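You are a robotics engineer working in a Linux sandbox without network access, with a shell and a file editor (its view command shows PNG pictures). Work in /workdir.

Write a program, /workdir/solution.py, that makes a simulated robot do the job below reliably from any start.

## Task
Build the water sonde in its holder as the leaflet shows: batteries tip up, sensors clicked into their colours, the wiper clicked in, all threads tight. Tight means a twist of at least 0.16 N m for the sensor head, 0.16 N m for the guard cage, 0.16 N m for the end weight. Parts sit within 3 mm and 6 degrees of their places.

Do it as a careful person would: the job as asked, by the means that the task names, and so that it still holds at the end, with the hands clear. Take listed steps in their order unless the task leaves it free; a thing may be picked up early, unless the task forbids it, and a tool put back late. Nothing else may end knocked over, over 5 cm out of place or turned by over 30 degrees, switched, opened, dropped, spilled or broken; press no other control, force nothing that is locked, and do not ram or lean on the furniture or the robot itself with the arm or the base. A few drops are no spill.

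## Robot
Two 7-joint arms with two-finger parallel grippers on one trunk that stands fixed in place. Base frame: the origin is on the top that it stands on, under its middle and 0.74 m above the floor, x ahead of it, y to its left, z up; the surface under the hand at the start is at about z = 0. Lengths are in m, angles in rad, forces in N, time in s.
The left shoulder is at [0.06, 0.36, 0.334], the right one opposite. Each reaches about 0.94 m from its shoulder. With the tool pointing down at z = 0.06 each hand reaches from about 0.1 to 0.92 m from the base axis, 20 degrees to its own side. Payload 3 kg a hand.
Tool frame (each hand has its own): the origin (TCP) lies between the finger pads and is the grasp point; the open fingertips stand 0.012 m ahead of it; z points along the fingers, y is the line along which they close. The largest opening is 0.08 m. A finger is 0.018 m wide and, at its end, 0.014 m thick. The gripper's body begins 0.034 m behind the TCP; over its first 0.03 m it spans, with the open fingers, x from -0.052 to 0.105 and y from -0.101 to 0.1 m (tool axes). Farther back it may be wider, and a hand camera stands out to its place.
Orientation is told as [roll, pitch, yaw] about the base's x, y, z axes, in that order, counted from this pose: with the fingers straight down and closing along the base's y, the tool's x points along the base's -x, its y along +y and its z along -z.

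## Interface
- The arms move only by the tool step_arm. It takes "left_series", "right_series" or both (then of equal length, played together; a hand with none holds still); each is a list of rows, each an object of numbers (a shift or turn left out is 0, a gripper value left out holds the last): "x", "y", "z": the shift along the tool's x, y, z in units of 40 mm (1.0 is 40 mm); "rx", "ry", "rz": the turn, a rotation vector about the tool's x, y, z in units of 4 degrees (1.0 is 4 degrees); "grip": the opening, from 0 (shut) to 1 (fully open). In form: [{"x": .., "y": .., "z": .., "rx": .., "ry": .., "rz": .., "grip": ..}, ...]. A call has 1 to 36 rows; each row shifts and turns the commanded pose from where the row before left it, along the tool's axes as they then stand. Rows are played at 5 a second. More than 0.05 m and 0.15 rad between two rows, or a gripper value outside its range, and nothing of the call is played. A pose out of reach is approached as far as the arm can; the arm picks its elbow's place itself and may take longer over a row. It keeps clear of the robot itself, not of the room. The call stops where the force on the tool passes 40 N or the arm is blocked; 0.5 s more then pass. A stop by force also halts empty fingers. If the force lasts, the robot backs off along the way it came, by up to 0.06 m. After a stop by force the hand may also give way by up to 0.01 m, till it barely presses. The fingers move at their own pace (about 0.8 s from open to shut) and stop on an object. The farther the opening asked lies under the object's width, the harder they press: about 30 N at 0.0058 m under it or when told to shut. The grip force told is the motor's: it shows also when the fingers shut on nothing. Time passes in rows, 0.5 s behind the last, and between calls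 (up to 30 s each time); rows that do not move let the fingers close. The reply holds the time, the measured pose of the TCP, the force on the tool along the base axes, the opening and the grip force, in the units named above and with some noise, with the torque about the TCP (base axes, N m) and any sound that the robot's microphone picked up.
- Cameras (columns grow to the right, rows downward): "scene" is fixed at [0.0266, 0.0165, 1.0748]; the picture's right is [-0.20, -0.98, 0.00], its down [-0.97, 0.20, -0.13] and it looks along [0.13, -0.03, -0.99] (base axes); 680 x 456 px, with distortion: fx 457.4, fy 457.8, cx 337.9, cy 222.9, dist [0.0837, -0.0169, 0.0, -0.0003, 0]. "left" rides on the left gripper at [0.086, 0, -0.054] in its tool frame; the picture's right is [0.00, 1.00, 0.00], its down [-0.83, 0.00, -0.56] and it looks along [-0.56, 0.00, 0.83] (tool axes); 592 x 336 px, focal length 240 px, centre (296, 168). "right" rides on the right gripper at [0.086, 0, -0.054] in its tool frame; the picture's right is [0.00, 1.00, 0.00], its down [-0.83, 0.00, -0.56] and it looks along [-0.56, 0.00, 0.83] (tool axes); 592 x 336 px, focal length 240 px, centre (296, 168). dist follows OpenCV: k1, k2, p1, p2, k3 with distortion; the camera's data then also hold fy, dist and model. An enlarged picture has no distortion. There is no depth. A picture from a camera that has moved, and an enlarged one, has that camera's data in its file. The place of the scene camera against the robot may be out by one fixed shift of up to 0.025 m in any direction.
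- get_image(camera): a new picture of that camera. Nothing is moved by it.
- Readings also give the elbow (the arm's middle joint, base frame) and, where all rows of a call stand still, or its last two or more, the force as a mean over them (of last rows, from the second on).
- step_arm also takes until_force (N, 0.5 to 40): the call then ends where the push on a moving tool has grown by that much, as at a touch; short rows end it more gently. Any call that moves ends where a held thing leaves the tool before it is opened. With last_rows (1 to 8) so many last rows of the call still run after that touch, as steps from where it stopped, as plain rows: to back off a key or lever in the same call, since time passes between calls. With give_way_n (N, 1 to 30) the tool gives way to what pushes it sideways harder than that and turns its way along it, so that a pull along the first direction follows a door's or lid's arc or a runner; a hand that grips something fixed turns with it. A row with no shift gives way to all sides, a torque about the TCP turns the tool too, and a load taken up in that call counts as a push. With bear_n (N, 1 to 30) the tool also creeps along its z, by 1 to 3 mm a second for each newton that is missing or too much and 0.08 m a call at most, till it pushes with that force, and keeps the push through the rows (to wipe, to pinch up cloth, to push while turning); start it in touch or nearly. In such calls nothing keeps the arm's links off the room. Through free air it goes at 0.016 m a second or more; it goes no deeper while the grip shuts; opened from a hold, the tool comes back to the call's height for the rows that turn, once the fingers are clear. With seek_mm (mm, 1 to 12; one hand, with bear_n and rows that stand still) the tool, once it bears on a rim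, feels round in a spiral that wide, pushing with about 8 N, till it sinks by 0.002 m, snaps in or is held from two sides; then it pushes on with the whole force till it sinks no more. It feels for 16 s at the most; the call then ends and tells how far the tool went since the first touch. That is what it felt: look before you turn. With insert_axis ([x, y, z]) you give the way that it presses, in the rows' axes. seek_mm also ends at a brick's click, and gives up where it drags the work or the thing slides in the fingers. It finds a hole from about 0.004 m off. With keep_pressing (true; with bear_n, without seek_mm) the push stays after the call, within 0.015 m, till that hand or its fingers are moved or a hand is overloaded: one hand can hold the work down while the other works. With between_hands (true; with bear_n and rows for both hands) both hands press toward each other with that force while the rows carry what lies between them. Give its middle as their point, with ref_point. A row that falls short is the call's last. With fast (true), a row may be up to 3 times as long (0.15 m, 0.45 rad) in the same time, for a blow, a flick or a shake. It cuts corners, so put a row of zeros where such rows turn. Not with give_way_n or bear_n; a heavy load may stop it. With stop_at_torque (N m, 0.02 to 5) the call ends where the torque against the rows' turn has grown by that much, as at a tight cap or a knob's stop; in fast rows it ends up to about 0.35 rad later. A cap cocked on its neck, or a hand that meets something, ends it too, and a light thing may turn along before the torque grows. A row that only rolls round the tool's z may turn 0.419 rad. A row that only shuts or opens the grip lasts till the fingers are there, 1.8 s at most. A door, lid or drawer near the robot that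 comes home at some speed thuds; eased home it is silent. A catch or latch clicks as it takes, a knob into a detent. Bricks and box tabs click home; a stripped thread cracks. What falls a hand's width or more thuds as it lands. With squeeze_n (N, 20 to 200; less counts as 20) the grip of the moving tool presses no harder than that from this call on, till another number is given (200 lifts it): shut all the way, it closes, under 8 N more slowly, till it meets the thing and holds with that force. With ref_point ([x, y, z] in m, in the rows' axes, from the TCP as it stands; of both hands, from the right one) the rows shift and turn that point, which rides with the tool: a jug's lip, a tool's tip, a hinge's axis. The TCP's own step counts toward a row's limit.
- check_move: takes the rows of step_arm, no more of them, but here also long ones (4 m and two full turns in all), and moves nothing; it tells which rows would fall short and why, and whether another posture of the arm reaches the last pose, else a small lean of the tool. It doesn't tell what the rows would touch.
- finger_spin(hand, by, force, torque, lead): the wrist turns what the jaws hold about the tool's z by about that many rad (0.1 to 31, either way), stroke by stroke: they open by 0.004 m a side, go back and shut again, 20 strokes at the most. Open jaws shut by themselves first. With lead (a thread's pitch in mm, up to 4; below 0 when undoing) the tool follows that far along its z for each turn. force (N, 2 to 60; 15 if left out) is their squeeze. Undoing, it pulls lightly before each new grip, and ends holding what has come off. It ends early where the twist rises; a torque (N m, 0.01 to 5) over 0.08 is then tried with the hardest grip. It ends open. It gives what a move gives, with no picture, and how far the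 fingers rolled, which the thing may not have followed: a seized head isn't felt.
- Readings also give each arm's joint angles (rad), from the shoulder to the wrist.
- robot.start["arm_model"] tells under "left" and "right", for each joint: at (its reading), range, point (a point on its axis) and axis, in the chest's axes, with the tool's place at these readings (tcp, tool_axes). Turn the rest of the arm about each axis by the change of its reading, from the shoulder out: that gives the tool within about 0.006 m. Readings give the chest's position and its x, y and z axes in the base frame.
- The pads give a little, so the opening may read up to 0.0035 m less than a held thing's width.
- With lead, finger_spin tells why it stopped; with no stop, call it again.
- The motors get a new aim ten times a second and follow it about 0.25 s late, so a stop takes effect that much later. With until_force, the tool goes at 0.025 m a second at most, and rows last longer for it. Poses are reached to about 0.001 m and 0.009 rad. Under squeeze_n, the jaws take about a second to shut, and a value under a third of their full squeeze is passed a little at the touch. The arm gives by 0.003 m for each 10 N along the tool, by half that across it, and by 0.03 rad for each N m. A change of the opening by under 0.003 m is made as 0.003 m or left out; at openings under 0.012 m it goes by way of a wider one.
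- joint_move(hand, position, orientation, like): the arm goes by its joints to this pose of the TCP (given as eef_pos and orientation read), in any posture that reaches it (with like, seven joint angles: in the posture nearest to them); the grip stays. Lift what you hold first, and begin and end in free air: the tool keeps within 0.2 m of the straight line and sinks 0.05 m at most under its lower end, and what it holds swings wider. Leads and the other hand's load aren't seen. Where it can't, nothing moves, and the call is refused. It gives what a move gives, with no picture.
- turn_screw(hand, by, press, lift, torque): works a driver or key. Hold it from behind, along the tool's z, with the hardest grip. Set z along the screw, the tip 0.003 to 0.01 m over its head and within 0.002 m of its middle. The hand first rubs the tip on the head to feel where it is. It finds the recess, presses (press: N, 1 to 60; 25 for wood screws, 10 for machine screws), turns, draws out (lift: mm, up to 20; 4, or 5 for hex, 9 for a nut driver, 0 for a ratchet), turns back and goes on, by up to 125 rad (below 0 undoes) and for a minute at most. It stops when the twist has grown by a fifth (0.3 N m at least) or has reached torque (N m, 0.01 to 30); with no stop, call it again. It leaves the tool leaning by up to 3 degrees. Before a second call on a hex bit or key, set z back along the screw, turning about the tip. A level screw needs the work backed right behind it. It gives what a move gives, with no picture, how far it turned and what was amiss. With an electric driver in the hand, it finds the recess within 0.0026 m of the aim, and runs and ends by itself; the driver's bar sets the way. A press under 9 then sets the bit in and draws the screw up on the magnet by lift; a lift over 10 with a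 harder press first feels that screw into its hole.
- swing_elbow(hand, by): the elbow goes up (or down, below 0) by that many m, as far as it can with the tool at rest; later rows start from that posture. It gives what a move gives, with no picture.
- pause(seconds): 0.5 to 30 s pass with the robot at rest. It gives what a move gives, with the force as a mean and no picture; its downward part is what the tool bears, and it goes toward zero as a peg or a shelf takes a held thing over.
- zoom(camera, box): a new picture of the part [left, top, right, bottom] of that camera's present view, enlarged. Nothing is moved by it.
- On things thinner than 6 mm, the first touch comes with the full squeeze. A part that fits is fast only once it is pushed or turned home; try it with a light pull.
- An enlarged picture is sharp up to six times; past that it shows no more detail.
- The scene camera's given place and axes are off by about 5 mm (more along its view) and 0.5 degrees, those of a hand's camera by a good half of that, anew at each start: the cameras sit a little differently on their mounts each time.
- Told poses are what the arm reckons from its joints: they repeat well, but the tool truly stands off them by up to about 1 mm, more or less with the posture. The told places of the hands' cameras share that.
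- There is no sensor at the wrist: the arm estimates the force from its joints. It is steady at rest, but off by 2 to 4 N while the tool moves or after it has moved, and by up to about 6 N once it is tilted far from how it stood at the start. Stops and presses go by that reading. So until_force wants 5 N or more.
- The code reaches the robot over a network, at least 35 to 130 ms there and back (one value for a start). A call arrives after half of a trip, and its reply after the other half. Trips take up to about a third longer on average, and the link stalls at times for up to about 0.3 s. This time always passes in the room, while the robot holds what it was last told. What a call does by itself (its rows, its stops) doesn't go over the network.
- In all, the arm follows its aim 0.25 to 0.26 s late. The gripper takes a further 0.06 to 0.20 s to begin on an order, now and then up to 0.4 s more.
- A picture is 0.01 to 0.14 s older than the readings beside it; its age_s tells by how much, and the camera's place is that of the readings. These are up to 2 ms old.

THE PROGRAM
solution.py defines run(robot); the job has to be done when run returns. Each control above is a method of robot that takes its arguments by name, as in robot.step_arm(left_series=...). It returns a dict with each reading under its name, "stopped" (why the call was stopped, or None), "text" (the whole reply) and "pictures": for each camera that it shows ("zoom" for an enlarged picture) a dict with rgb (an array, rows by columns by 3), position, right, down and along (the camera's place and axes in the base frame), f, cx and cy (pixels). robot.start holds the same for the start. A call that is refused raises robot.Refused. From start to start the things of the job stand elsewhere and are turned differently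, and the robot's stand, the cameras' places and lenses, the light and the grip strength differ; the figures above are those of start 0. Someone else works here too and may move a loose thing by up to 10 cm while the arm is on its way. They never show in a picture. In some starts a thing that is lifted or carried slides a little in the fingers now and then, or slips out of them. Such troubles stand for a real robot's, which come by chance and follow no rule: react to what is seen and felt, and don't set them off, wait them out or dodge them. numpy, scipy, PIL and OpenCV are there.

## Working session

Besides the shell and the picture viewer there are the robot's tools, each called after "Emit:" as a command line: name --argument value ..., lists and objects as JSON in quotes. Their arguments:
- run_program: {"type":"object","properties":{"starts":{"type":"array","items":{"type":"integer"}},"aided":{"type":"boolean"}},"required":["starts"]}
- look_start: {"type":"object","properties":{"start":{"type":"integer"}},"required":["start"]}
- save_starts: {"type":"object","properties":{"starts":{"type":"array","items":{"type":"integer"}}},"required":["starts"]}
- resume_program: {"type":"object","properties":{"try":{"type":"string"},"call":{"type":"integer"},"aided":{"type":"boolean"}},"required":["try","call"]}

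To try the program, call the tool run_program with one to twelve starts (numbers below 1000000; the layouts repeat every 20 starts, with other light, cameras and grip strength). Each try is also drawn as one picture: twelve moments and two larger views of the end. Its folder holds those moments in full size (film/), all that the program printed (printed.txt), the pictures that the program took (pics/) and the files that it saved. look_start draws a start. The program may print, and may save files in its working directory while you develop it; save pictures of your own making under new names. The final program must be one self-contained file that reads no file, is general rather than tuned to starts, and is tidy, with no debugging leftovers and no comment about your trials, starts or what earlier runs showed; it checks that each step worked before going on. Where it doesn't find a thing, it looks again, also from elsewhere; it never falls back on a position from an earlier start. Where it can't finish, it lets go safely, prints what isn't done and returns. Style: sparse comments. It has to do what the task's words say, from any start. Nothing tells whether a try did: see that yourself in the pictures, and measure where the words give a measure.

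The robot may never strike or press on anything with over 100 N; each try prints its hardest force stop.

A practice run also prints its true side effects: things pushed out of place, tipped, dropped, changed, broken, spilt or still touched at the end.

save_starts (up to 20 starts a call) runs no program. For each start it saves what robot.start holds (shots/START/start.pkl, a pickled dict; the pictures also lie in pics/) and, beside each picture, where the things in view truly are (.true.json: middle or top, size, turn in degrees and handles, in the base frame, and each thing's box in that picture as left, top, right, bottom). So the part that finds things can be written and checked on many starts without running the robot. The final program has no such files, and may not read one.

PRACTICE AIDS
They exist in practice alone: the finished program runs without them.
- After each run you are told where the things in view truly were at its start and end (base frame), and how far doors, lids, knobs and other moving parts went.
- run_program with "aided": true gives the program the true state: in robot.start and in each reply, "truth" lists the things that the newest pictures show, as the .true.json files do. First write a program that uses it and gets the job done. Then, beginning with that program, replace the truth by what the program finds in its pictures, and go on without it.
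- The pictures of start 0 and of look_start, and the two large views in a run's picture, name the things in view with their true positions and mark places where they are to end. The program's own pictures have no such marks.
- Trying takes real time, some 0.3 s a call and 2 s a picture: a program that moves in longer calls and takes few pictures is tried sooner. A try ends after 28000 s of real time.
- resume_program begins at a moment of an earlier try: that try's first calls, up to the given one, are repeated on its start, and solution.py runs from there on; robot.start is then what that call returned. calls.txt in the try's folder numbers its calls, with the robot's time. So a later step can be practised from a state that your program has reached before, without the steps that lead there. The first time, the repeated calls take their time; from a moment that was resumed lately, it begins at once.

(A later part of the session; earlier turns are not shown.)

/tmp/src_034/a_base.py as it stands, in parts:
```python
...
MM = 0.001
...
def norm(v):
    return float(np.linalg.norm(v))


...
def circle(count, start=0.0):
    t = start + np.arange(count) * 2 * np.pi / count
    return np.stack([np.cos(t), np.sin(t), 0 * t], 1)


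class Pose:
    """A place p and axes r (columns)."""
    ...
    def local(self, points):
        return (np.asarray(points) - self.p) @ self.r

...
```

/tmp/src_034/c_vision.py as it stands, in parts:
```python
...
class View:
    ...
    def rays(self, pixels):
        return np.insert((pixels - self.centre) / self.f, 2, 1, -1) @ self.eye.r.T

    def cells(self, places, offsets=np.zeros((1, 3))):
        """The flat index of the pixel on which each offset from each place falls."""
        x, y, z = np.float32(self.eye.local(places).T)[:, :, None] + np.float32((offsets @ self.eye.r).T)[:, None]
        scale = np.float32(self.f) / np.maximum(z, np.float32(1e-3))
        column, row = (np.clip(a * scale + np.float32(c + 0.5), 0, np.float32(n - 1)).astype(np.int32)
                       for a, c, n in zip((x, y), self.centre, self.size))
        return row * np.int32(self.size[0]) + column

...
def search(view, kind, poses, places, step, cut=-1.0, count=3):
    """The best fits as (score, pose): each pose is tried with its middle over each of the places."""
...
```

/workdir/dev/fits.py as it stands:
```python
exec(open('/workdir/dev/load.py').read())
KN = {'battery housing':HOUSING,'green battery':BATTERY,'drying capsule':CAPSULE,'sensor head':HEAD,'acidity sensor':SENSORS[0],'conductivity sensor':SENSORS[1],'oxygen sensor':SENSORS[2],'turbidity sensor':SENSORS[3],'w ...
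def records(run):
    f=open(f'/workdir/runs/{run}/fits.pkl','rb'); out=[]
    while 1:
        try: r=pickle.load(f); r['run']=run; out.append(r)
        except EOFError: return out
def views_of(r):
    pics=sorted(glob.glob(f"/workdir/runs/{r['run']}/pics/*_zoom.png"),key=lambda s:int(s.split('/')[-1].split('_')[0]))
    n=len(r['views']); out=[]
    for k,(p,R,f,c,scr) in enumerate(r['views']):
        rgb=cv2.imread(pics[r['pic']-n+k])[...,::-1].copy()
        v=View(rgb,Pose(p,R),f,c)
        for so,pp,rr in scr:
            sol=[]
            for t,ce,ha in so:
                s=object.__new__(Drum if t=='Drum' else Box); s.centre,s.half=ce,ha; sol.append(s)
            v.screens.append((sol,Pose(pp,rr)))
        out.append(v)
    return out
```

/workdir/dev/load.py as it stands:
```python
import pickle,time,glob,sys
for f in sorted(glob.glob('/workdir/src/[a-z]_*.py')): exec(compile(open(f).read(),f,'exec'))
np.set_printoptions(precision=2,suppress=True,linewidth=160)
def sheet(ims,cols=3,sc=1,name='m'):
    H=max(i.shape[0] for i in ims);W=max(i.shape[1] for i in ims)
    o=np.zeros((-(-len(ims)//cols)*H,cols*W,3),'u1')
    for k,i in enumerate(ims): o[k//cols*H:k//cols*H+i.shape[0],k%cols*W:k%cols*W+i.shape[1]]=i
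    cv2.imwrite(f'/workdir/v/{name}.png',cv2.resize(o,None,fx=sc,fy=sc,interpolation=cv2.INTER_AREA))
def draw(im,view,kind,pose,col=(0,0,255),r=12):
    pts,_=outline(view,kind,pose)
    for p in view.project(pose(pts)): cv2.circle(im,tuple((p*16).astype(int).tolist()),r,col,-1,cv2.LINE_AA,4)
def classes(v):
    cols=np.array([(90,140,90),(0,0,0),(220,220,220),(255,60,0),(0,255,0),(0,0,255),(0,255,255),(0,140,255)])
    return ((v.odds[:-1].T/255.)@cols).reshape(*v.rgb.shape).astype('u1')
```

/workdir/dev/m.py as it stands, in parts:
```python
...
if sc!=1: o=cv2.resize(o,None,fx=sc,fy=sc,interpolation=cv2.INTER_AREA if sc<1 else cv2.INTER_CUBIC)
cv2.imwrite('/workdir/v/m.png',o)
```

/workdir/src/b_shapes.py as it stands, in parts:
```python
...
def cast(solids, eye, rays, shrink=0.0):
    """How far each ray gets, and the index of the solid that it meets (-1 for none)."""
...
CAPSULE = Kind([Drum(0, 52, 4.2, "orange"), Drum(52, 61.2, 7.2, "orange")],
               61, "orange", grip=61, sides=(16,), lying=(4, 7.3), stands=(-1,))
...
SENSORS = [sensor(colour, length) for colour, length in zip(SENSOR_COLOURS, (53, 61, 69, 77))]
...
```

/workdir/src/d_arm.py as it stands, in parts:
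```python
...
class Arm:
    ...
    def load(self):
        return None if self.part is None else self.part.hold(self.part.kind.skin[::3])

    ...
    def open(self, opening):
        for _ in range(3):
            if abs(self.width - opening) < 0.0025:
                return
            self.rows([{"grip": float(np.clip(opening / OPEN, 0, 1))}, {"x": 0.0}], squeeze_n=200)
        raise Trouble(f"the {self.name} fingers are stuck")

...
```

```bash
cd /workdir && cat > dev/s1.py <<'E'
import glob,re,numpy as np,collections
D=collections.defaultdict(list); bad=[]
for f in sorted(glob.glob('/workdir/runs/03[3-9]_*/log.txt')+glob.glob('/workdir/runs/04*/log.txt')):
    L=open(f).read().splitlines()
    for a,b in zip(L,L[1:]):
        m=re.search(r'best (.*) (\d\.\d\d) \[.*up (\S+)',a); n=re.search(r'fit (\d+) (.*) (\d\.\d\d) moved .* err \[(.*?)\]',b)
        if m and n and 'housing' not in a:
            e=np.linalg.norm(np.array(n.group(4).split(),float)[:2])
            (D[m.group(1),m.group(3).lstrip('-')] if e<4 else bad).append((float(m.group(2)),float(n.group(3)),e)+(() if e<4 else (f.split('/')[-2],n.group(1),m.group(1))))
for k,v in sorted(D.items()):
    v=np.array(v); print(k,len(v),'score',np.sort(v[:,0])[:4],np.median(v[:,0]),'share',np.sort(v[:,1])[:5],np.median(v[:,1]),'err max %.1f'%v[:,2].max())
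print([ (b[0],b[1],round(b[2]),b[3][4:],b[4],b[5]) for b in bad if '213' not in b[3]])
E
python3 dev/s1.py; cat src/g_plan.py
```

```text
('battery', '0') 6 score [0.92 0.93 0.94 0.94] 0.94 share [0.78 0.8  0.83 0.86 0.86] 0.845 err max 1.2
('battery', '1') 171 score [0.73 0.74 0.75 0.77] 0.92 share [0.78 0.79 0.79 0.79 0.79] 0.88 err max 1.9
('drying capsule', '1') 42 score [0.91 0.92 0.92 0.92] 0.97 share [0.73 0.74 0.74 0.76 0.77] 0.85 err max 1.2
('end weight', '1') 35 score [0.78 0.78 0.8  0.8 ] 0.84 share [0.33 0.39 0.79 0.8  0.8 ] 0.92 err max 3.0
('green sensor', '1') 39 score [0.75 0.88 0.89 0.9 ] 0.93 share [0.83 0.83 0.84 0.85 0.85] 0.89 err max 1.7
('guard cage', '0') 47 score [0.65 0.67 0.68 0.69] 0.8 share [0.38 0.4  0.66 0.68 0.69] 0.77 err max 3.7
('red sensor', '1') 39 score [0.86 0.92 0.92 0.92] 0.95 share [0.88 0.89 0.9  0.9  0.9 ] 0.93 err max 1.8
('sensor head', '1') 44 score [0.61 0.65 0.71 0.76] 0.87 share [0.66 0.7  0.74 0.77 0.79] 0.84 err max 1.6
('white sensor', '1') 36 score [0.69 0.74 0.78 0.8 ] 0.9 share [0.85 0.89 0.91 0.91 0.92] 0.96 err max 1.6
('wiper', '0') 45 score [0.69 0.7  0.71 0.72] 0.76 share [0.36 0.4  0.41 0.42 0.45] 0.59 err max 2.3
('yellow sensor', '1') 39 score [0.53 0.76 0.76 0.79] 0.92 share [0.63 0.83 0.9  0.91 0.92] 0.95 err max 2.1
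[(0.58, 0.35, 21, 'start106', '97', 'green sensor'), (0.64, 0.24, 31, 'start201', '87', 'white sensor'), (0.53, 0.19, 36, 'start201', '88', 'white sensor'), (0.63, 0.27, 31, 'start201', '90', 'white sensor'), (0.52, 0.45, 24, 'start201', '93', 'white sensor'), (0.51, 0.41, 15, 'start201', '94', 'white sensor'), (0.53, 0.39, 18, 'start201', '95', 'white sensor'), (0.6, 0.39, 19, 'start201', '97', 'white sensor'), (0.52, 0.33, 24, 'start201', '98', 'white sensor'), (0.57, 0.27, 29, 'start201', '102', 'white sensor')]


# ---------------------------------------------------------------- planning grasps

RISE, WIDE = 0.095, 0.007    # the lift after a grasp, and the farthest that a part is held off its axis
CROWDED, DETOUR = 1.8, 3.0   # costs of a hard grasp, and of one after which the part has to be put down again
YAWS = np.arange(24) * np.pi / 12
ORIGIN = Pose(np.zeros(3))
# Leans of the tool about its x and y, and its skew to a lying rod, in degrees; from the plainest grasps to the last resorts.
LEANS = [sorted({(a * x, b * y, c * skew) for x, y, skew in tier for a, b, c in itertools.product((1, -1), repeat=3)})
         for tier in ([(0, 0, 0)], [(0, 12, 0)], [(0, 22, 0), (15, 0, 0)], [(0, 32, 0), (15, 15, 0), (25, 0, 0), (0, 0, 25)],
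                      [(0, 42, 0), (25, 15, 0), (20, 30, 0), (0, 0, 50), (0, 22, 35)],
                      [(0, 58, 0), (15, 42, 0), (32, 32, 0), (35, 0, 0), (15, 30, 50), (0, 45, 55)])]


class HemmedIn(Trouble):
    """There is no room for a grasp."""


@dataclass
class Way:
    """A straight move of a tool from free air to where it works."""
    start: Pose
    end: Pose
    opening: float
    cost: float = 0.0
    hold: Pose = None
    seat: Pose = None
    arm: Arm = None
    q: np.ndarray = None     # the posture at the start

    @property
    def poses(self):
        return [self.start.moved((self.end.p - self.start.p) * t) for t in np.linspace(0, 1, 5)]


def clear_of(points, ways, back=0.0):
    """The ways on which the hand keeps clear of these points at their end, or so far before it."""
    if not ways:
        return []
    p = np.array([way.end.p + back * unit(way.start.p - way.end.p) for way in ways])
    return list(itertools.compress(ways, hand_slack(p, np.array([way.end.r for way in ways]), ways[0].opening, points) > 0))


def passable(arm, obstacles, ways, load=None):
    """The ways that the arm can take, with their postures, the best first."""
    if not (ways := clear_of(obstacles.points, ways)):
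        return []
    q, index = arm.chain.postures([way.start for way in ways])
    last, slack = obstacles.follow(q, [ways[k].poses for k in index], ways[0].opening, load)
    costs = np.maximum(arm.chain.strain(q), arm.chain.strain(last)) + 0.03 * abs(q - arm.q).max(1)
    costs += 60 * np.maximum(0.012 - slack, 0) + sum(2.0 * (abs(q - dead) < reach).all(1) for dead, reach in arm.dead_ends)
    found = [replace(ways[k], arm=arm, q=q[i], cost=ways[k].cost + costs[i]) for i, k in enumerate(index) if slack[i] > 0]
    return sorted(found, key=lambda way: way.cost)


def held_width(kind, hold):
    """The part's width between the pads; 0 if they would barely meet it."""
    if abs(hold.axis[1]) > 0.9:
        return kind.length * (kind.length < OPEN - 0.002)
    heights = np.arange(0, kind.length, MM / 2)
    x, _, z = hold(np.outer(heights, Z)).T
    between = heights[(abs(x) < 0.0075) & (z > -0.008) & (z < 0.0095)]
    return kind.width(between[2], between[-3]) if len(between) > 5 else 0.0


def by_top(hold):
    return hold.axis[2] < -0.7 and abs(hold.axis[1]) < 0.1


def grasps(kind, pose, offset=0.0, lean=(0, 0, 0), gap=0.02):
    """Ways down to a resting part: to its upper end if it stands, else to its side or, with an offset, to both its ends.

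    A rod that is taken at a skew swings into line as the fingers shut.
    """
    stands, bearing = abs(pose.axis[2]) > 0.7, np.arctan2(pose.axis[1], pose.axis[0])
    lean, skew = lean[:2], np.radians(lean[2])
    if (lean[0] or skew) and (stands or offset) or skew and not kind.slim:
        return []
    if stands:
        at = kind.grip if pose.axis[2] > 0 else min(kind.sides[0] * MM, 0.02)
        count = 2 if kind is WIPER else 24 if norm(lean) < 40 else 48
        spots = [(pose, at, pose.yaw + 2 * np.pi * k / count, 0.0) for k in range(count)]
    elif offset:
        spots = [(pose, kind.length / 2, bearing + about, 0.0) for about in (-np.pi / 2, np.pi / 2)]
    else:
        ends = [(pose, bearing)] + [(pose @ Pose(Z * kind.length, DOWN), bearing + np.pi)] * (kind is CAGE)
        spots = [(end.turned(turn(Z * skew), end(Z * side * MM)), side * MM, yaw + skew + about, 0.1 * about + 0.05 * k + abs(skew))
                 for end, yaw in ends for k, side in enumerate(kind.sides) for about in (0, np.pi)]
    skin, leaning = pose(kind.skin), Pose(X * offset, turn(np.radians([*lean, 0])))
    floor, rise, clear = max(skin[:, 2].min(), 0.0) + 0.0012, max(RISE, np.ptp(skin[:, 2]) + 0.02), []
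    spare = gap + 0.026 * np.tan(abs(skew))
    # A leaning hand may come in aslant. It has to where its fingers would else hide the part from its camera.
    slants = [0.0] if floor > 0.004 or norm(lean) < 20 else [0.06] + [0.0] * (lean[1] < 30)
    for shallow in (0.0, 0.004, 0.008):
        ways = []
        for end, at, yaw, cost in spots:
            tool = from_above(end(Z * at), yaw) @ leaning
            low = tool(skin_of(hand_solids(min(kind.width(at, at) + spare, OPEN))[:2], 1.0))[:, 2].min()
            tool = tool.moved(-max((floor - low) / -tool.axis[2], shallow) * tool.axis)
            hold = tool.inverse() @ end
            if not kind.period and abs(hold.axis[1]) < 0.9:
                across = unit(np.cross(Y, hold.axis))
                hold.r = np.array([across, np.cross(hold.axis, across), hold.axis]).T
            if width := held_width(kind, hold):
                cost += 0.015 * norm(lean) + 25 * max(0.02 - gap, 0) + 50 * shallow * bool(clear) + 0.5 * (abs(offset) == WIDE)
                ways += [Way(tool.moved(Z * (rise - 0.6 * slant) - slant * tool.axis), tool, min(width + spare, OPEN), cost + slant, hold)
                         for slant in slants]
        clear += clear_of(skin, clear_of(skin, ways), 0.015)
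        if clear and norm(lean) < 30:
            break
    return clear


def takings(kind, hold, offset=0.0):
    """Ways for a second hand to the top of a part that the first has by this hold, in the part's frame."""
    ways = [replace(way, start=way.end.moved(0.055 * Z)) for way in grasps(kind, ORIGIN, offset, gap=0.026)]
    return clear_of(hold.local(skin_of(hand_solids(held_width(kind, hold) + 0.012), 0.008)), ways)


class Planner(Bench):
    def plan_pick(self, part, any_hold=False):
        """The best way to pick the part up, and the style of that grasp."""
        rooms = [(arm, self.obstacles(arm, PARK, [part])) for arm in self.arms]
        offsets = part.offsets if part.pose.axis[2] > 0.7 and not any_hold else (0.0,)
        plans = []
        for shifts, leans, gap in itertools.product((offsets, (WIDE, -WIDE)), LEANS, (0.02, 0.009)):
            for (arm, obstacles), offset, lean in itertools.product(rooms, shifts, leans):
                for way in passable(arm, obstacles, grasps(part.kind, part.pose, offset, lean, gap))[:6]:
                    sequel = 0.0 if any_hold else self.sequel(arm, part, way.hold)
                    plans.append((replace(way, cost=way.cost + sequel), (offset, lean, gap)))
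                    if sequel < DETOUR:
                        break
            if any(way.cost < (0.6 if any_hold else 1.1) for way, _ in plans):
                break
        if all(way.cost == np.inf for way, _ in plans):
            raise HemmedIn(f"no hand can get at the {part.name}")
        return min(plans, key=lambda plan: plan[0].cost)

    def sequel(self, arm, part, hold):
        """The cost of what follows a grasp: putting the part in, handing it over, or moving it to take it anew."""
        if entry := self.plan_entry(arm, part, hold):
            return entry.cost
        if takings(part.kind, hold):
            return 0.5
        return DETOUR if part.seat is None and self.world.block_under(part.middle) is None else np.inf

    def pick_cost(self, part, any_hold=False):
        with suppress(Trouble):
            return self.plan_pick(part, any_hold)[0].cost
        return np.inf

    def plan_entry(self, arm, part, hold):
        """The best way to put a part that is held like this into a seat, or None. A cell may be let go early."""
        if not by_top(hold):
            return None
        kind, carrier = part.kind, part.carrier.pose
        obstacles = self.obstacles(arm, PARK, [part])
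        top = max(thing.skin[:, 2].max() for thing in self.world.sonde() if thing is not part)
        yaws = np.arange(0, 6, kind.period) if kind in (HOUSING, WIPER) else YAWS
        for early in (0.0, 0.008, 0.017) if kind in (BATTERY, CAPSULE) else (0.0,):
            ways = []
            for point, yaw in itertools.product(self.world.free_seats(part), yaws):
                seat = upright(point, yaw)
                end = carrier @ seat @ hold.inverse()
                camera_outside = end.r[:, 0] @ carrier.r @ unit(point * [1, 1, 0])
                ways.append(Way(end.moved(Z * max(top + 0.018 - carrier(point)[2], 0.045)), end.moved(Z * early),
                                held_width(kind, hold) + 0.007, 50 * early - 0.2 * camera_outside, hold, seat))
            for way in passable(arm, obstacles, ways):
                return way
        return None

    def plan_touch(self, part):
        """A way for the fingertips onto the top of a seated part."""
        kind, carrier = part.kind, part.carrier.pose
        home = carrier @ part.seat
        spot = home(Z * (kind.length + 0.012)) + 0.004 * carrier.r @ unit(part.seat.p * [1, 1, 0])
        rise, opening = part.pose.p[2] - home.p[2] + 0.014, 0.0 if kind.slim else 0.04
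        ways = [Way(from_above(spot + Z * rise, yaw), from_above(spot, yaw), opening) for yaw in carrier.yaw + YAWS]
        for arm in sorted(self.arms, key=self.parked):
            for way in passable(arm, self.obstacles(arm, PARK, [part] + [part.carrier] * (kind is WEIGHT)), ways):
                return way
        raise Trouble(f"no hand can get at the seated {part.name}")

    def plan_strokes(self, part, sense):
        """A way onto a part that rests on its thread, and the angle through which the wrist is free to roll there."""
        point, plans = (part.carrier.pose @ part.seat)(Z * (part.kind.grip + 0.0015)), []
        opening = part.kind.width(0, part.kind.length) + 0.014
        for arm in self.arms:
            chain, obstacles = arm.chain, self.obstacles(arm, PARK, [part])
            rolls = spaced(chain.low[6] + 0.2, chain.high[6] - 0.2, 0.12)
            for q in chain.postures([from_above(point, 0.0)])[0]:
                rolls = rolls[::int(sense * np.sign((rolls[1] - rolls[0]) * chain.forward(q)[3][0, 6] @ -Z))]
                turned = np.column_stack([np.tile(q[:6], (len(rolls), 1)), rolls])
                free = obstacles.slack(turned, opening) > 0
                run = max((list(run) for ok, run in itertools.groupby(range(len(rolls)), free.__getitem__) if ok), key=len, default=[])
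                if len(run) > 4:
                    end = chain.pose(turned[run[0]])
                    start = end.moved(Z * 0.05)
                    above, sound = chain.solve([start], turned[run[0]])
                    sweep = abs(rolls[run[-1]] - rolls[run[0]])
                    if sound[0] and obstacles.slack(above, opening)[0] > 0:
                        cost = chain.strain(turned[len(rolls) // 2]) + 0.1 * abs(above[0, :6] - arm.q[:6]).max() + 3 / sweep
                        plans.append((Way(start, end, opening, cost, arm=arm, q=above[0]), sweep))
        if not plans:
            raise Trouble(f"no hand has room to turn the {part.name}")
        return min(plans, key=lambda plan: plan[0].cost)

    def plan_handover(self, giver, part):
        """The giver's posture for a handover in free air, and the taker's way."""
        taker, kind = self.other(giver), part.kind
        options = [ways for offset in part.offsets if (ways := takings(kind, part.hold, offset))]
        options = [(entry.cost, ways) for ways in options if (entry := self.plan_entry(taker, part, ways[0].hold))]
        if not options:
            raise Trouble(f"the {taker.name} hand cannot take over the {part.name}")
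        ways, side = min(options, key=lambda option: option[0])[1], np.sign(taker.chain.shoulder[1])
        axes = [turn(Z * bearing) @ turn(X * -side * tilt) for tilt in (0.5, 0.9, 1.3, 1.6) for bearing in (0, 0.6, -0.6)]
        poses = [Pose(np.array(middle) - r @ kind.middle, r @ turn(Z * roll)) for r in axes for roll in YAWS[::3]
                 for middle in itertools.product((0.28, 0.4), (-0.22, 0.0, 0.22), (0.18, 0.26, 0.36))]
        poses = [pose for pose in poses if (pose.r @ part.hold.r.T)[:, 2] @ (side * Y - Z) > 0.5]
        q, index = giver.chain.postures([pose @ part.hold.inverse() for pose in poses])
        costs = giver.chain.strain(q) + np.array([2 * poses[k].p[2] + 0.3 * angle(poses[k].axis, Z) for k in index])
        room, plans, tried = self.obstacles(giver, PARK), [], set()
        for i in np.argsort(costs):
            pose, tool = poses[index[i]], giver.chain.pose(q[i])
            if index[i] in tried or room.slack(q[i][None], giver.width + 0.012, giver.load, 0.09)[0] < 0.015:
                continue
            tried.add(index[i])
            placed = [replace(way, start=pose @ way.start, end=pose @ way.end) for way in ways[::1 + len(ways) // 12]]
            for way in passable(taker, self.obstacles(taker, q[i]), placed)[:1]:
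                there = taker.chain.solve([way.end], way.q)[0][0]
                out = Way(tool, tool.moved(-0.06 * tool.axis), giver.width + 0.012)
                if self.obstacles(giver, there).follow(q[i][None], [out.poses], out.opening)[1][0] > 0:
                    plans.append((costs[i] + way.cost, q[i], way))
            if len(plans) > 5 or len(tried) > 60:
                break
        if not plans:
            raise Trouble(f"the hands find no room to pass the {part.name}")
        return min(plans, key=lambda plan: plan[0])[1:]

    def rests(self, arm, part):
        """Ways to put the held part down on a roomy part of the table: upright if held by its top, else as it rested."""
        obstacles, ways = self.obstacles(arm, PARK), []
        axes = swing(part.hold.axis, Z) if by_top(part.hold) else part.pose.r @ part.hold.r.T
        solid = np.vstack([part.hold(part.kind.skin), skin_of(hand_solids(arm.width), 1.0)])
        spots = np.array(list(itertools.product(spaced(0.24, 0.56, 0.04), spaced(-0.45, 0.45, 0.05), [0.02])))
        shoulders = np.min([np.linalg.norm((spots - each.chain.shoulder)[:, :2], axis=1) for each in self.arms], 0)
        rooms = np.minimum(obstacles.all.query(spots)[0], 0.11) - 0.6 * np.maximum(0.35 - shoulders, 0)
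        for k, yaw in itertools.product(np.argsort(-rooms)[:16], YAWS[::3]):
            r = turn(Z * yaw) @ axes
            end = Pose((spots[k] - r @ arm.load.mean(0)) * [1, 1, 0] - Z * (solid @ r[2]).min(), r)
            ways.append(Way(end.moved(Z * RISE), end.moved(Z * MM), min(arm.width + 0.014, OPEN), -10 * rooms[k]))
        return passable(arm, obstacles, ways, arm.load)

    def plan_detour(self, arm, part):
        """A way to put the held part down where a good hold can be had when its turn comes."""
        plans = []
        for way in self.rests(arm, part)[:80:8]:
            with self.world.at_turn_of(part):
                plans.append((self.pick_cost(replace(part, pose=way.end.moved(-Z * MM) @ part.hold, hold=None)), way))
            if plans[-1][0] < 1.1:
                break
        if all(cost >= DETOUR for cost, _ in plans):
            raise Trouble(f"there is no better place for the {part.name}")
        return min(plans, key=lambda plan: plan[0])[1]

    def crowded(self):
        """The parts beside the holder that will be hard to get at once the sonde stands there, with that cost."""
        world, costs = self.world, {}
        for part in world.loose():
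            if part is not world.housing and norm(part.middle - world.holder.middle) < 0.2:
                with world.at_turn_of(part):
                    costs[part] = self.pick_cost(part)
                    for side in circle(4) * 0.004 if 0.8 < costs[part] <= CROWDED else ():
                        pose, part.pose = part.pose, part.pose.moved(side)
                        costs[part], part.pose = max(costs[part], self.pick_cost(part)), pose
        return {part: cost for part, cost in costs.items() if cost > CROWDED}
```

```bash
cd /workdir && cat > dev/c3.py <<'E'
# dataset of colour samples with each camera's plate ratios
exec(open('/workdir/dev/fits.py').read())
runs=sorted(r.split('/')[-1] for p in sys.argv[1:] for r in glob.glob('/workdir/runs/'+p))
rng=np.random.default_rng(0); data=[]
for run in runs:
    R=records(run); cal=[r for r in R if r['kind']=='holder' and len(r['views'])>2]; gains=[]
    for r in cal[:2]:
        pose=Pose(*r['after']); cols=[]
        for v in views_of(r):
            pts=pose(np.array([[x,y,9.5] for x in (-42,42) for y in np.linspace(-52,52,9)]+[[x,y,9.5] for y in (-48,48) for x in np.linspace(-40,40,9)])*MM)
            c=v.rgb.reshape(-1,3)[v.cells(pts)[:,0]].astype(float); cols.append(c[c.max(1)<250])
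        c=np.vstack(cols); gains.append(np.median(c/c[:,1:2],0))
    # which camera: by the focal ratio is not known, so use calls
    log=open(f'/workdir/runs/{run}/log.txt').read().splitlines(); hand={}; cur=None
    import re
    for l in log:
        m=re.search(r'plan_(pick|handover) .*?(left|right) end',l)
        if m: cur=m.group(2)
        m=re.search(r'\]   (fit|held) (\d+) ',l)
        if m and cur: hand[int(m.group(2))]=(cur,float(l.split(' moved')[0].split()[-1]) if m.group(1)=='fit' and 'moved' in l else 0.7) if int(m.group(2)) not in hand else hand[int(m.group(2))]
    seen=set()
    for r in R:
        if r['pic'] not in hand or len(r['views'])>1 or r['pic'] in seen or 'tool' in r: continue
        seen.add(r['pic'])
        kind=KN[r['kind']]; pose=Pose(*r['after'])
        T=[x for x in r['truth'] or [] if KN.get(x['name']) is kind]
        if not T or min(norm(pose(kind.middle)-x['centre']) for x in T)>0.004: continue
        v=views_of(r)[0]; H,W=v.rgb.shape[:2]
        grid=np.stack(np.meshgrid(np.arange(2,W,4.),np.arange(2,H,4.)),-1); rays=v.rays(grid.reshape(-1,2))
        depth,index=cast(kind.solids,pose.local(v.eye.p),rays@pose.r)
        vis=np.ones(len(rays),bool)
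        for so,pl in v.screens: vis&=cast(so,pl.local(v.eye.p),rays@pl.r,-2*MM)[0]>np.where(index<0,1e9,depth)-1e-9
        for so,pl in v.screens: vis&=~((index<0)&(cast(so,pl.local(v.eye.p),rays@pl.r,-2*MM)[1]>=0))
        rgb=cv2.GaussianBlur(v.rgb.astype(np.float32),(0,0),0.8)[2::4,2::4].reshape(-1,3); S={}
        def take(name,mask,k=3):
            m=cv2.erode(mask.reshape(grid.shape[:2]).astype('u1'),np.ones((k,k),'u1')).ravel()>0
            if m.sum()>8: S[name]=np.vstack([S.get(name,np.zeros((0,3))),rgb[rng.permutation(np.flatnonzero(m))[:60]]])
        z=v.eye.p[2]+rays[:,2]*depth
        for k,s in enumerate(kind.solids):
            ok=vis&(index==k)&(z>(0.031 if kind in SENSORS+[CAPSULE] else -1))
            take(s.colour+('' if s.colour!='any' else '_'+r['kind'][:5]+str(k)),ok)
        if kind in SENSORS+[CAPSULE]:
            blk=[b for b in r['truth'] if 'block' in b['name']]
        if pose(kind.middle)[2]<0.04 and kind not in SENSORS+[CAPSULE]: take('mat',vis&(index<0),7)
        h=hand[r['pic']][0]
        v.hidden[:]=0
        data.append(dict(run=run,pic=r['pic'],kind=r['kind'],gain=gains[h=='right'],S=S,all=rgb[::7].astype('u1')))
    print(run,len(data),end=' ',flush=True)
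pickle.dump(data,open('/workdir/data/colours.pkl','wb'))
E
python3 dev/c3.py '033*' '034*' '035*' '036*' 2>&1 | tail -c 300
```

```text
art116 1019 035_start117 1062 035_start121 1104 035_start122 1147 035_start129 1191 036_start111 1236 036_start201 1265 036_start202 1310 036_start203 1353 036_start204 1396 036_start206 1441 036_start207 1486 036_start208 1530 036_start210 1572 036_start213 1602 036_start215 1643 036_start219 1687 
```

```bash
cd /workdir && cat > dev/c4.py <<'E'
exec(open('/workdir/dev/load.py').read())
D=pickle.load(open('/workdir/data/colours.pkl','rb'))
def marks(rgb):
    t=np.log((rgb+15)/(285-rgb)); r,g,b=t.T
    return np.stack([r-g,b-g,(r+g+b)/3])
def old_ref(d):
    some=marks(d['all'].astype(float)); mat=some[:, (some[0] < -0.15) & (some[1] < 0) & (abs(some[0] + some[1] + 0.85) < 0.45)]
    return np.median(mat,1) if mat.size>0.03*some.size else np.array([-0.39,-0.32,np.median(some[2])])
def wb(rgb,g):
    g=g/np.exp(np.log(g).mean()); return np.minimum(rgb/g,255/g.max())
import collections
A=collections.defaultdict(list);B=collections.defaultdict(list)
for d in D:
    ref=old_ref(d)
    for k,s in d['S'].items():
        A[k].append(np.median(marks(s)-ref[:,None],1)); B[k].append(np.median(marks(wb(s,d['gain'])),1))
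import matplotlib; matplotlib.use('agg'); import matplotlib.pyplot as plt
fig,ax=plt.subplots(2,2,figsize=(15,11))
col=dict(mat='olive',black='k',white='grey',grey='pink',blue='b',green='g',red='r',yellow='y',orange='orange',plain='c')
for k in col:
    if k not in A: continue
    a,b=np.array(A[k]),np.array(B[k]); print(k,len(a),'old',np.median(a,0),a.std(0),'new',np.median(b,0),b.std(0))
    ax[0,0].plot(a[:,0]-.39,a[:,1]-.32,'.',c=col[k],ms=3); ax[0,1].plot(b[:,0],b[:,1],'.',c=col[k],ms=3)
    ax[1,0].plot(a[:,2],a[:,0]-.39,'.',c=col[k],ms=3); ax[1,1].plot(b[:,2],b[:,0],'.',c=col[k],ms=3)
for a in ax[0]: a.set_xlim(-1.6,2.2); a.set_ylim(-2.2,1.6); a.grid()
for a in ax[1]: a.set_ylim(-1.6,1.2); a.grid()
plt.tight_layout(); plt.savefig('/workdir/v/m.png',dpi=80)
E
python3 dev/c4.py
```

```text
Traceback (most recent call last):
  File "/workdir/dev/c4.py", line 17, in <module>
    import matplotlib; matplotlib.use('agg'); import matplotlib.pyplot as plt
    ^^^^^^^^^^^^^^^^^
ModuleNotFoundError: No module named 'matplotlib'
```

View /workdir/v/m.png

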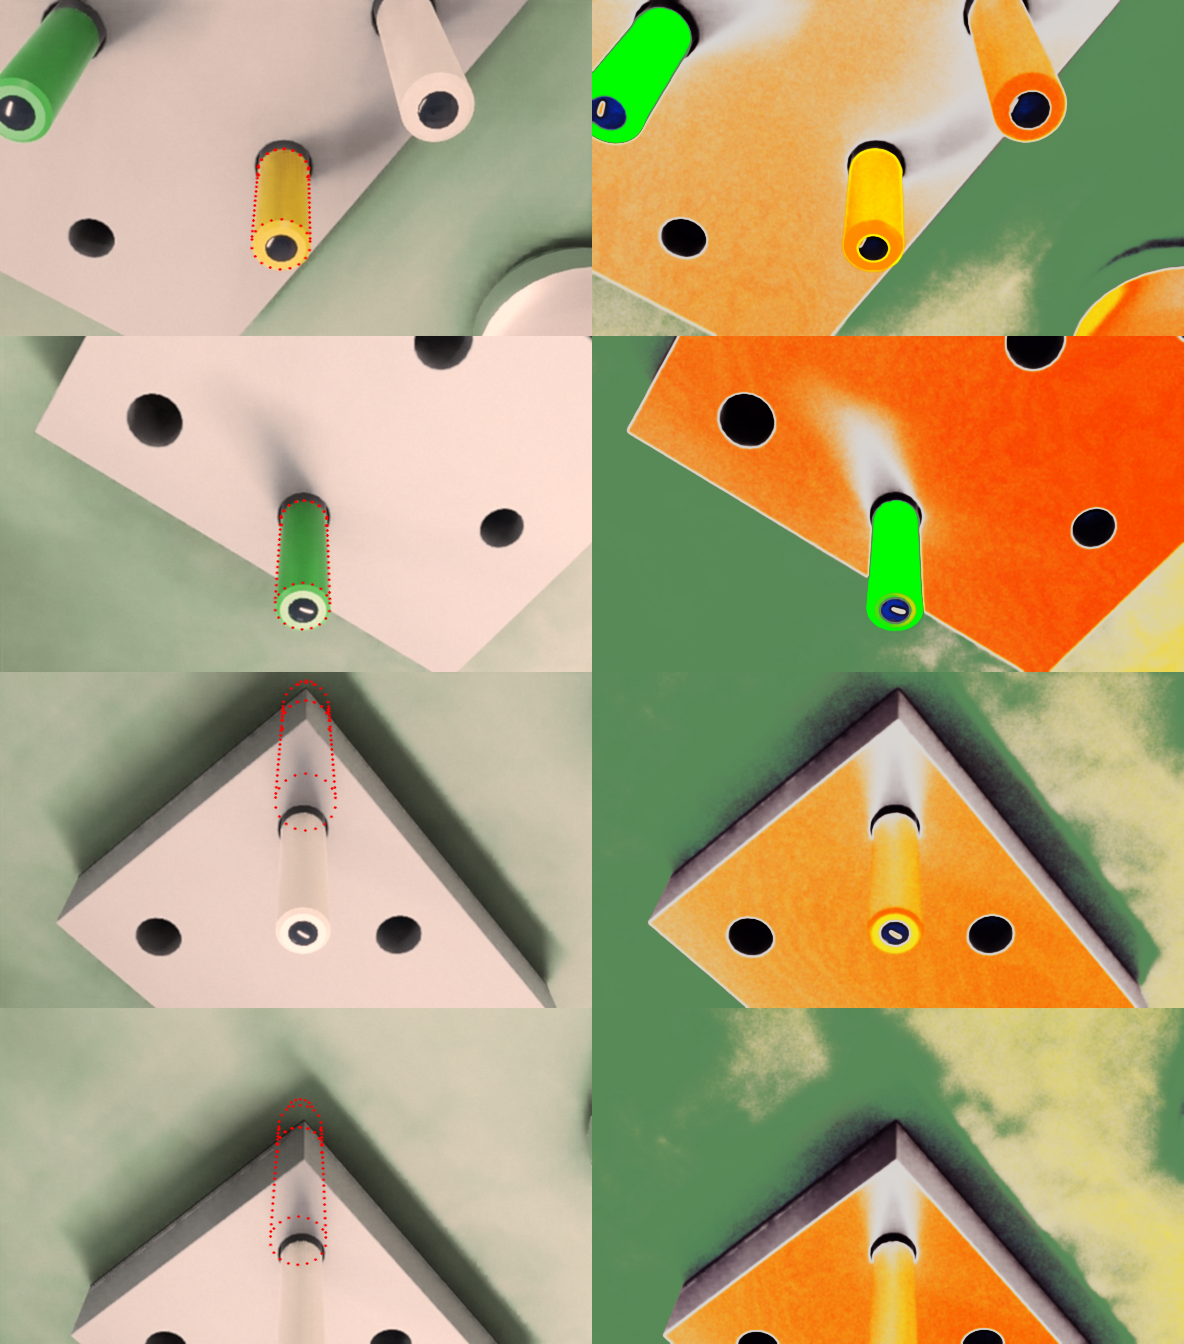

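```bash
cd /workdir && python3 - <<'E'
s=open('dev/c4.py').read()
s=s[:s.index('import matplotlib')]+'''
col=dict(mat=(60,140,120),black=(0,0,0),white=(150,150,150),blue=(255,0,0),green=(0,200,0),red=(0,0,255),yellow=(0,210,210),orange=(0,130,255),plain=(200,200,0))
def plot(sets,xl,yl,W=560,H=420):
    im=np.full((H,W,3),255,'u1'); P=lambda x,y:(int((x-xl[0])/(xl[1]-xl[0])*W),int(H-(y-yl[0])/(yl[1]-yl[0])*H))
    for t in np.arange(-4,4,.5):
        cv2.line(im,P(t,yl[0]),P(t,yl[1]),(120,)*3 if t==0 else (225,)*3); cv2.line(im,P(xl[0],t),P(xl[1],t),(120,)*3 if t==0 else (225,)*3)
    for k,xs,ys in sets:
        for x,y in zip(xs,ys): cv2.circle(im,P(x,y),1,col[k],-1)
    return im
ks=[k for k in col if k in A]; A={k:np.array(A[k])-[.39,.32,0] for k in ks}; B={k:np.array(B[k]) for k in ks}
for k in ks: print(k,len(A[k]),'old',np.median(A[k],0),A[k].std(0),'new',np.median(B[k],0),B[k].std(0))
sheet([plot([(k,M[k][:,0],M[k][:,1]) for k in ks],(-1.6,2.2),(-2.2,1.6)) for M in (A,B)]+[plot([(k,M[k][:,2],M[k][:,0]) for k in ks],(-3,3),(-1.6,1.2)) for M in (A,B)],2)
'''
open('dev/c4.py','w').write(s)
E
python3 dev/c4.py
```

```text
mat 394 old [-0.39 -0.32  0.03] [0.02 0.01 0.08] new [nan nan nan] [nan nan nan]
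black 1143 old [-0.05 -0.01 -1.6 ] [0.05 0.05 0.49] new [nan nan nan] [nan nan nan]
white 330 old [-0.02 -0.06  0.82] [0.08 0.06 0.35] new [nan nan nan] [nan nan nan]
blue 1096 old [-0.73  0.85 -0.78] [0.1  0.14 0.25] new [nan nan nan] [nan nan nan]
green 246 old [-1.1  -0.8  -1.16] [0.2  0.25 0.48] new [nan nan nan] [nan nan nan]
red 73 old [ 1.84 -0.09 -0.46] [0.3  0.04 0.3 ] new [nan nan nan] [nan nan nan]
yellow 72 old [ 0.27 -1.73  0.08] [0.12 0.38 0.56] new [nan nan nan] [nan nan nan]
orange 42 old [ 0.95 -1.17 -0.2 ] [0.19 0.12 0.22] new [nan nan nan] [nan nan nan]Traceback (most recent call last):
  File "/workdir/dev/c4.py", line 28, in <module>
    sheet([plot([(k,M[k][:,0],M[k][:,1]) for k in ks],(-1.6,2.2),(-2.2,1.6)) for M in (A,B)]+[plot([(k,M[k][:,2],M[k][:,0]) for k in ks],(-3,3),(-1.6,1.2)) for M in (A,B)],2)
           ~~~~^^^^^^^^^^^^^^^^^^^^^^^^^^^^^^^^^^^^^^^^^^^^^^^^^^^^^^^^^^^^^
  File "/workdir/dev/c4.py", line 24, in plot
    for x,y in zip(xs,ys): cv2.circle(im,P(x,y),1,col[k],-1)
                                         ~^^^^^
  File "/workdir/dev/c4.py", line 20, in <lambda>
    im=np.full((H,W,3),255,'u1'); P=lambda x,y:(int((x-xl[0])/(xl[1]-xl[0])*W),int(H-(y-yl[0])/(yl[1]-yl[0])*H))
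                                                ~~~^^^^^^^^^^^^^^^^^^^^^^^^^^^
ValueError: cannot convert float NaN to integer
```

View /workdir/v/m.png

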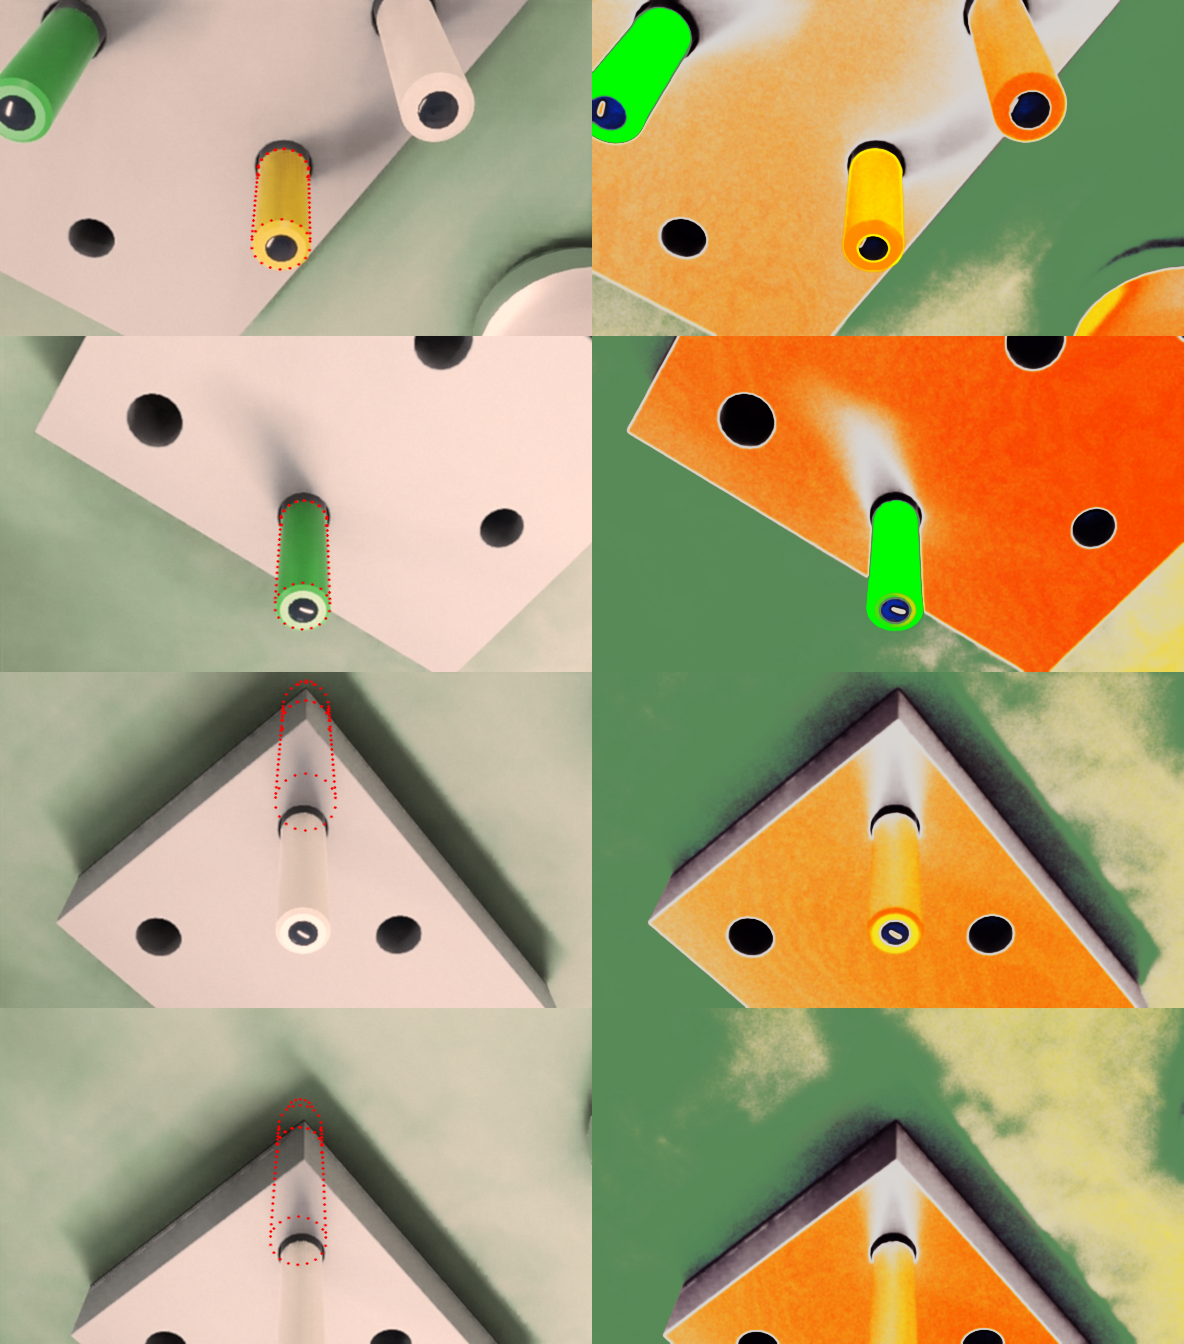

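```bash
cd /workdir && sed -i 's/gains.append(np.median(c\/c\[:,1:2\],0))/gains.append(np.nanmedian(c\/c[:,1:2],0))/' dev/c3.py && python3 dev/c3.py '033*' '034*' '035*' '036*' 2>&1 | tail -c 100; echo; python3 dev/c4.py
```

```text
t207 1486 036_start208 1530 036_start210 1572 036_start213 1602 036_start215 1643 036_start219 1687 
mat 394 old [-0.39 -0.32  0.03] [0.02 0.01 0.08] new [-0.36 -0.3   0.14] [0.06 0.05 0.29]
black 1143 old [-0.05 -0.01 -1.6 ] [0.05 0.05 0.49] new [ 0.    0.03 -1.47] [0.03 0.03 0.48]
white 330 old [-0.02 -0.06  0.82] [0.08 0.06 0.35] new [-0.01 -0.05  0.88] [0.02 0.05 0.42]
blue 1096 old [-0.73  0.85 -0.78] [0.1  0.14 0.25] new [-0.69  0.88 -0.68] [0.11 0.13 0.26]
green 246 old [-1.1  -0.8  -1.16] [0.2  0.25 0.48] new [-1.09 -0.78 -1.06] [0.2  0.25 0.45]
red 73 old [ 1.84 -0.09 -0.46] [0.3  0.04 0.3 ] new [ 1.86 -0.04 -0.52] [0.24 0.03 0.42]
yellow 72 old [ 0.27 -1.73  0.08] [0.12 0.38 0.56] new [ 0.28 -1.69  0.04] [0.09 0.39 0.56]
orange 42 old [ 0.95 -1.17 -0.2 ] [0.19 0.12 0.22] new [ 1.01 -1.12 -0.22] [0.15 0.13 0.25]
```

View /workdir/v/m.png

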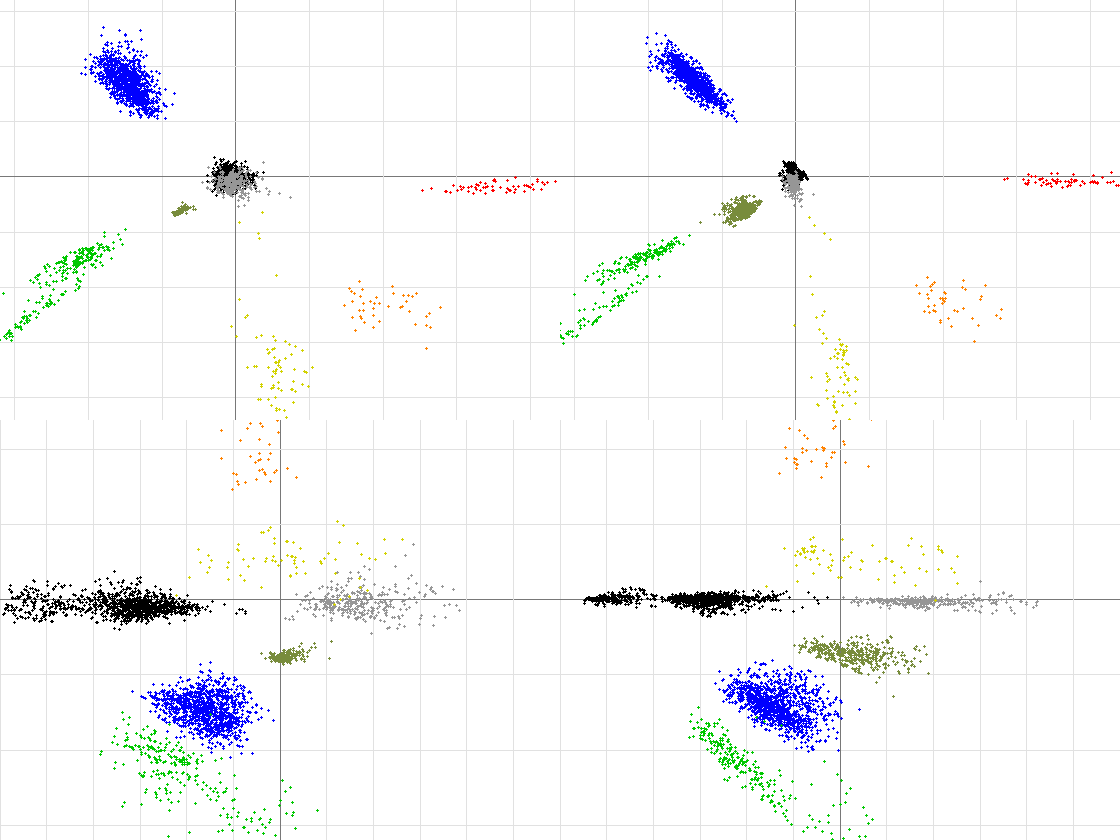

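```bash
cd /workdir && cp -r src /tmp/src_036 && ls runs/036_start201 | grep -v state; ls runs/036_start201/pics | head -8; ls shots/1 shots/1/pics; python3 - <<'E'
import pickle,glob,cv2,numpy as np
D=pickle.load(open('/workdir/data/colours.pkl','rb'))
import json
print(json.load(open(glob.glob('/workdir/shots/1/pics/*scene*.true.json')[0])))
E
cat dev/ed.py
```

```text
calls.txt
film
film.png
fits.pkl
log.txt
pics
printed.txt
solution.py
world.pkl
000_left.json
000_left.png
000_right.json
000_right.png
000_scene.json
000_scene.png
006_zoom.json
006_zoom.png
shots/1:
pics
start.pkl

shots/1/pics:
000_left.json
000_left.png
000_left.true.json
000_right.json
000_right.png
000_right.true.json
000_scene.json
000_scene.png
000_scene.true.json
{'time_s': 0.0, 'things': [{'name': 'battery housing', 'centre': [0.381, 0.078, 0.037], 'size': [0.058, 0.058, 0.074], 'yaw': -158.0, 'tilt': 0, 'foot_top_z': [0.0, 0.074], 'box': [255, 193, 290, 236]}, {'name': 'green battery', 'centre': [0.361, 0.345, 0.025], 'size': [0.014, 0.014, 0.05], 'yaw': -70.0, 'tilt': 0, 'foot_top_z': [0.0, 0.05], 'box': [120, 229, 136, 245]}, {'name': 'green battery', 'centre': [0.468, -0.167, 0.025], 'size': [0.014, 0.014, 0.05], 'yaw': -174.0, 'tilt': 0, 'foot_top_z': [0.0, 0.05], 'box': [390, 158, 399, 175]}, {'name': 'green battery', 'centre': [0.348, 0.295, 0.025], 'size': [0.014, 0.014, 0.05], 'yaw': 109.0, 'tilt': 0, 'foot_top_z': [0.0, 0.05], 'box': [148, 234, 164, 249]}, {'name': 'green battery', 'centre': [0.315, 0.111, 0.025], 'size': [0.014, 0.014, 0.05], 'yaw': -42.0, 'tilt': 0, 'foot_top_z': [0.0, 0.05], 'box': [251, 242, 262, 258]}, {'name': 'drying capsule', 'centre': [0.501, 0.137, 0.036], 'size': [0.014, 0.014, 0.061], 'yaw': -87.0, 'tilt': 0, 'foot_top_z': [0.005, 0.066], 'box': [233, 150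, 243, 166]}, {'name': 'sensor head', 'centre': [0.248, -0.107, 0.029], 'size': [0.058, 0.058, 0.058], 'yaw': 7.0, 'tilt': 0, 'foot_top_z': [0.0, 0.058], 'box': [360, 256, 393, 294]}, {'name': 'acidity sensor', 'centre': [0.353, -0.271, 0.032], 'size': [0.012, 0.012, 0.053], 'yaw': -96.0, 'tilt': 0, 'foot_top_z': [0.005, 0.058], 'box': [453, 207, 462, 219]}, {'name': 'conductivity sensor', 'centre': [0.404, -0.322, 0.036], 'size': [0.012, 0.012, 0.061], 'yaw': -96.0, 'tilt': 0, 'foot_top_z': [0.005, 0.066], 'box': [475, 178, 486, 192]}, {'name': 'oxygen sensor', 'centre': [0.348, -0.316, 0.04], 'size': [0.012, 0.012, 0.069], 'yaw': -96.0, 'tilt': 0, 'foot_top_z': [0.005, 0.074], 'box': [477, 203, 490, 219]}, {'name': 'turbidity sensor', 'centre': [0.408, -0.277, 0.044], 'size': [0.012, 0.012, 0.077], 'yaw': -96.0, 'tilt': 0, 'foot_top_z': [0.005, 0.082], 'box': [452, 173, 463, 192]}, {'name': 'wiper', 'centre': [0.438, -0.533, 0.006], 'size': [0.044, 0.014, 0.094], 'yaw': -71.0, 'tilt': 88, 'foot_top_z': [-0.002, 0.014], 'box': [564, 150, 601, 191]}, {'name': 'guard cage', 'centre': [0.168, -0.222, 0.029], 'size': [0.058, 0.058, 0.098], 'yaw': -164.0, 'tilt': 90, 'foot_top_z': [0.0, 0.058], 'box': [419, 281, 474, 346]}, {'name': 'end weight', 'centre': [0.512, -0.336, 0.01], 'size': [0.058, 0.058, 0.02], 'yaw': -59.0, 'tilt': 0, 'foot_top_z': [0.0, 0.02], 'box': [459, 130, 489, 158]}, {'name': 'sensor block', 'centre': [0.376, -0.319, 0.015], 'size': [0.136, 0.096, 0.029], 'yaw': -96.0, 'tilt': 0, 'foot_top_z': [0.0, 0.029], 'box': [440, 179, 518, 232]}, {'name': 'sample bottle', 'centre': [0.76, -0.52, 0.068], 'size': [0.062, 0.062, 0.135], 'yaw': -107.0, 'tilt': 0, 'foot_top_z': [0.0, 0.135], 'box': [527, 44, 552, 52]}]}
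def sub(f,a,b,n=1):
    f='/workdir/'+f; s=open(f).read(); assert s.count(a)==n,(f,a,s.count(a)); open(f,'w').write(s.replace(a,b))
```

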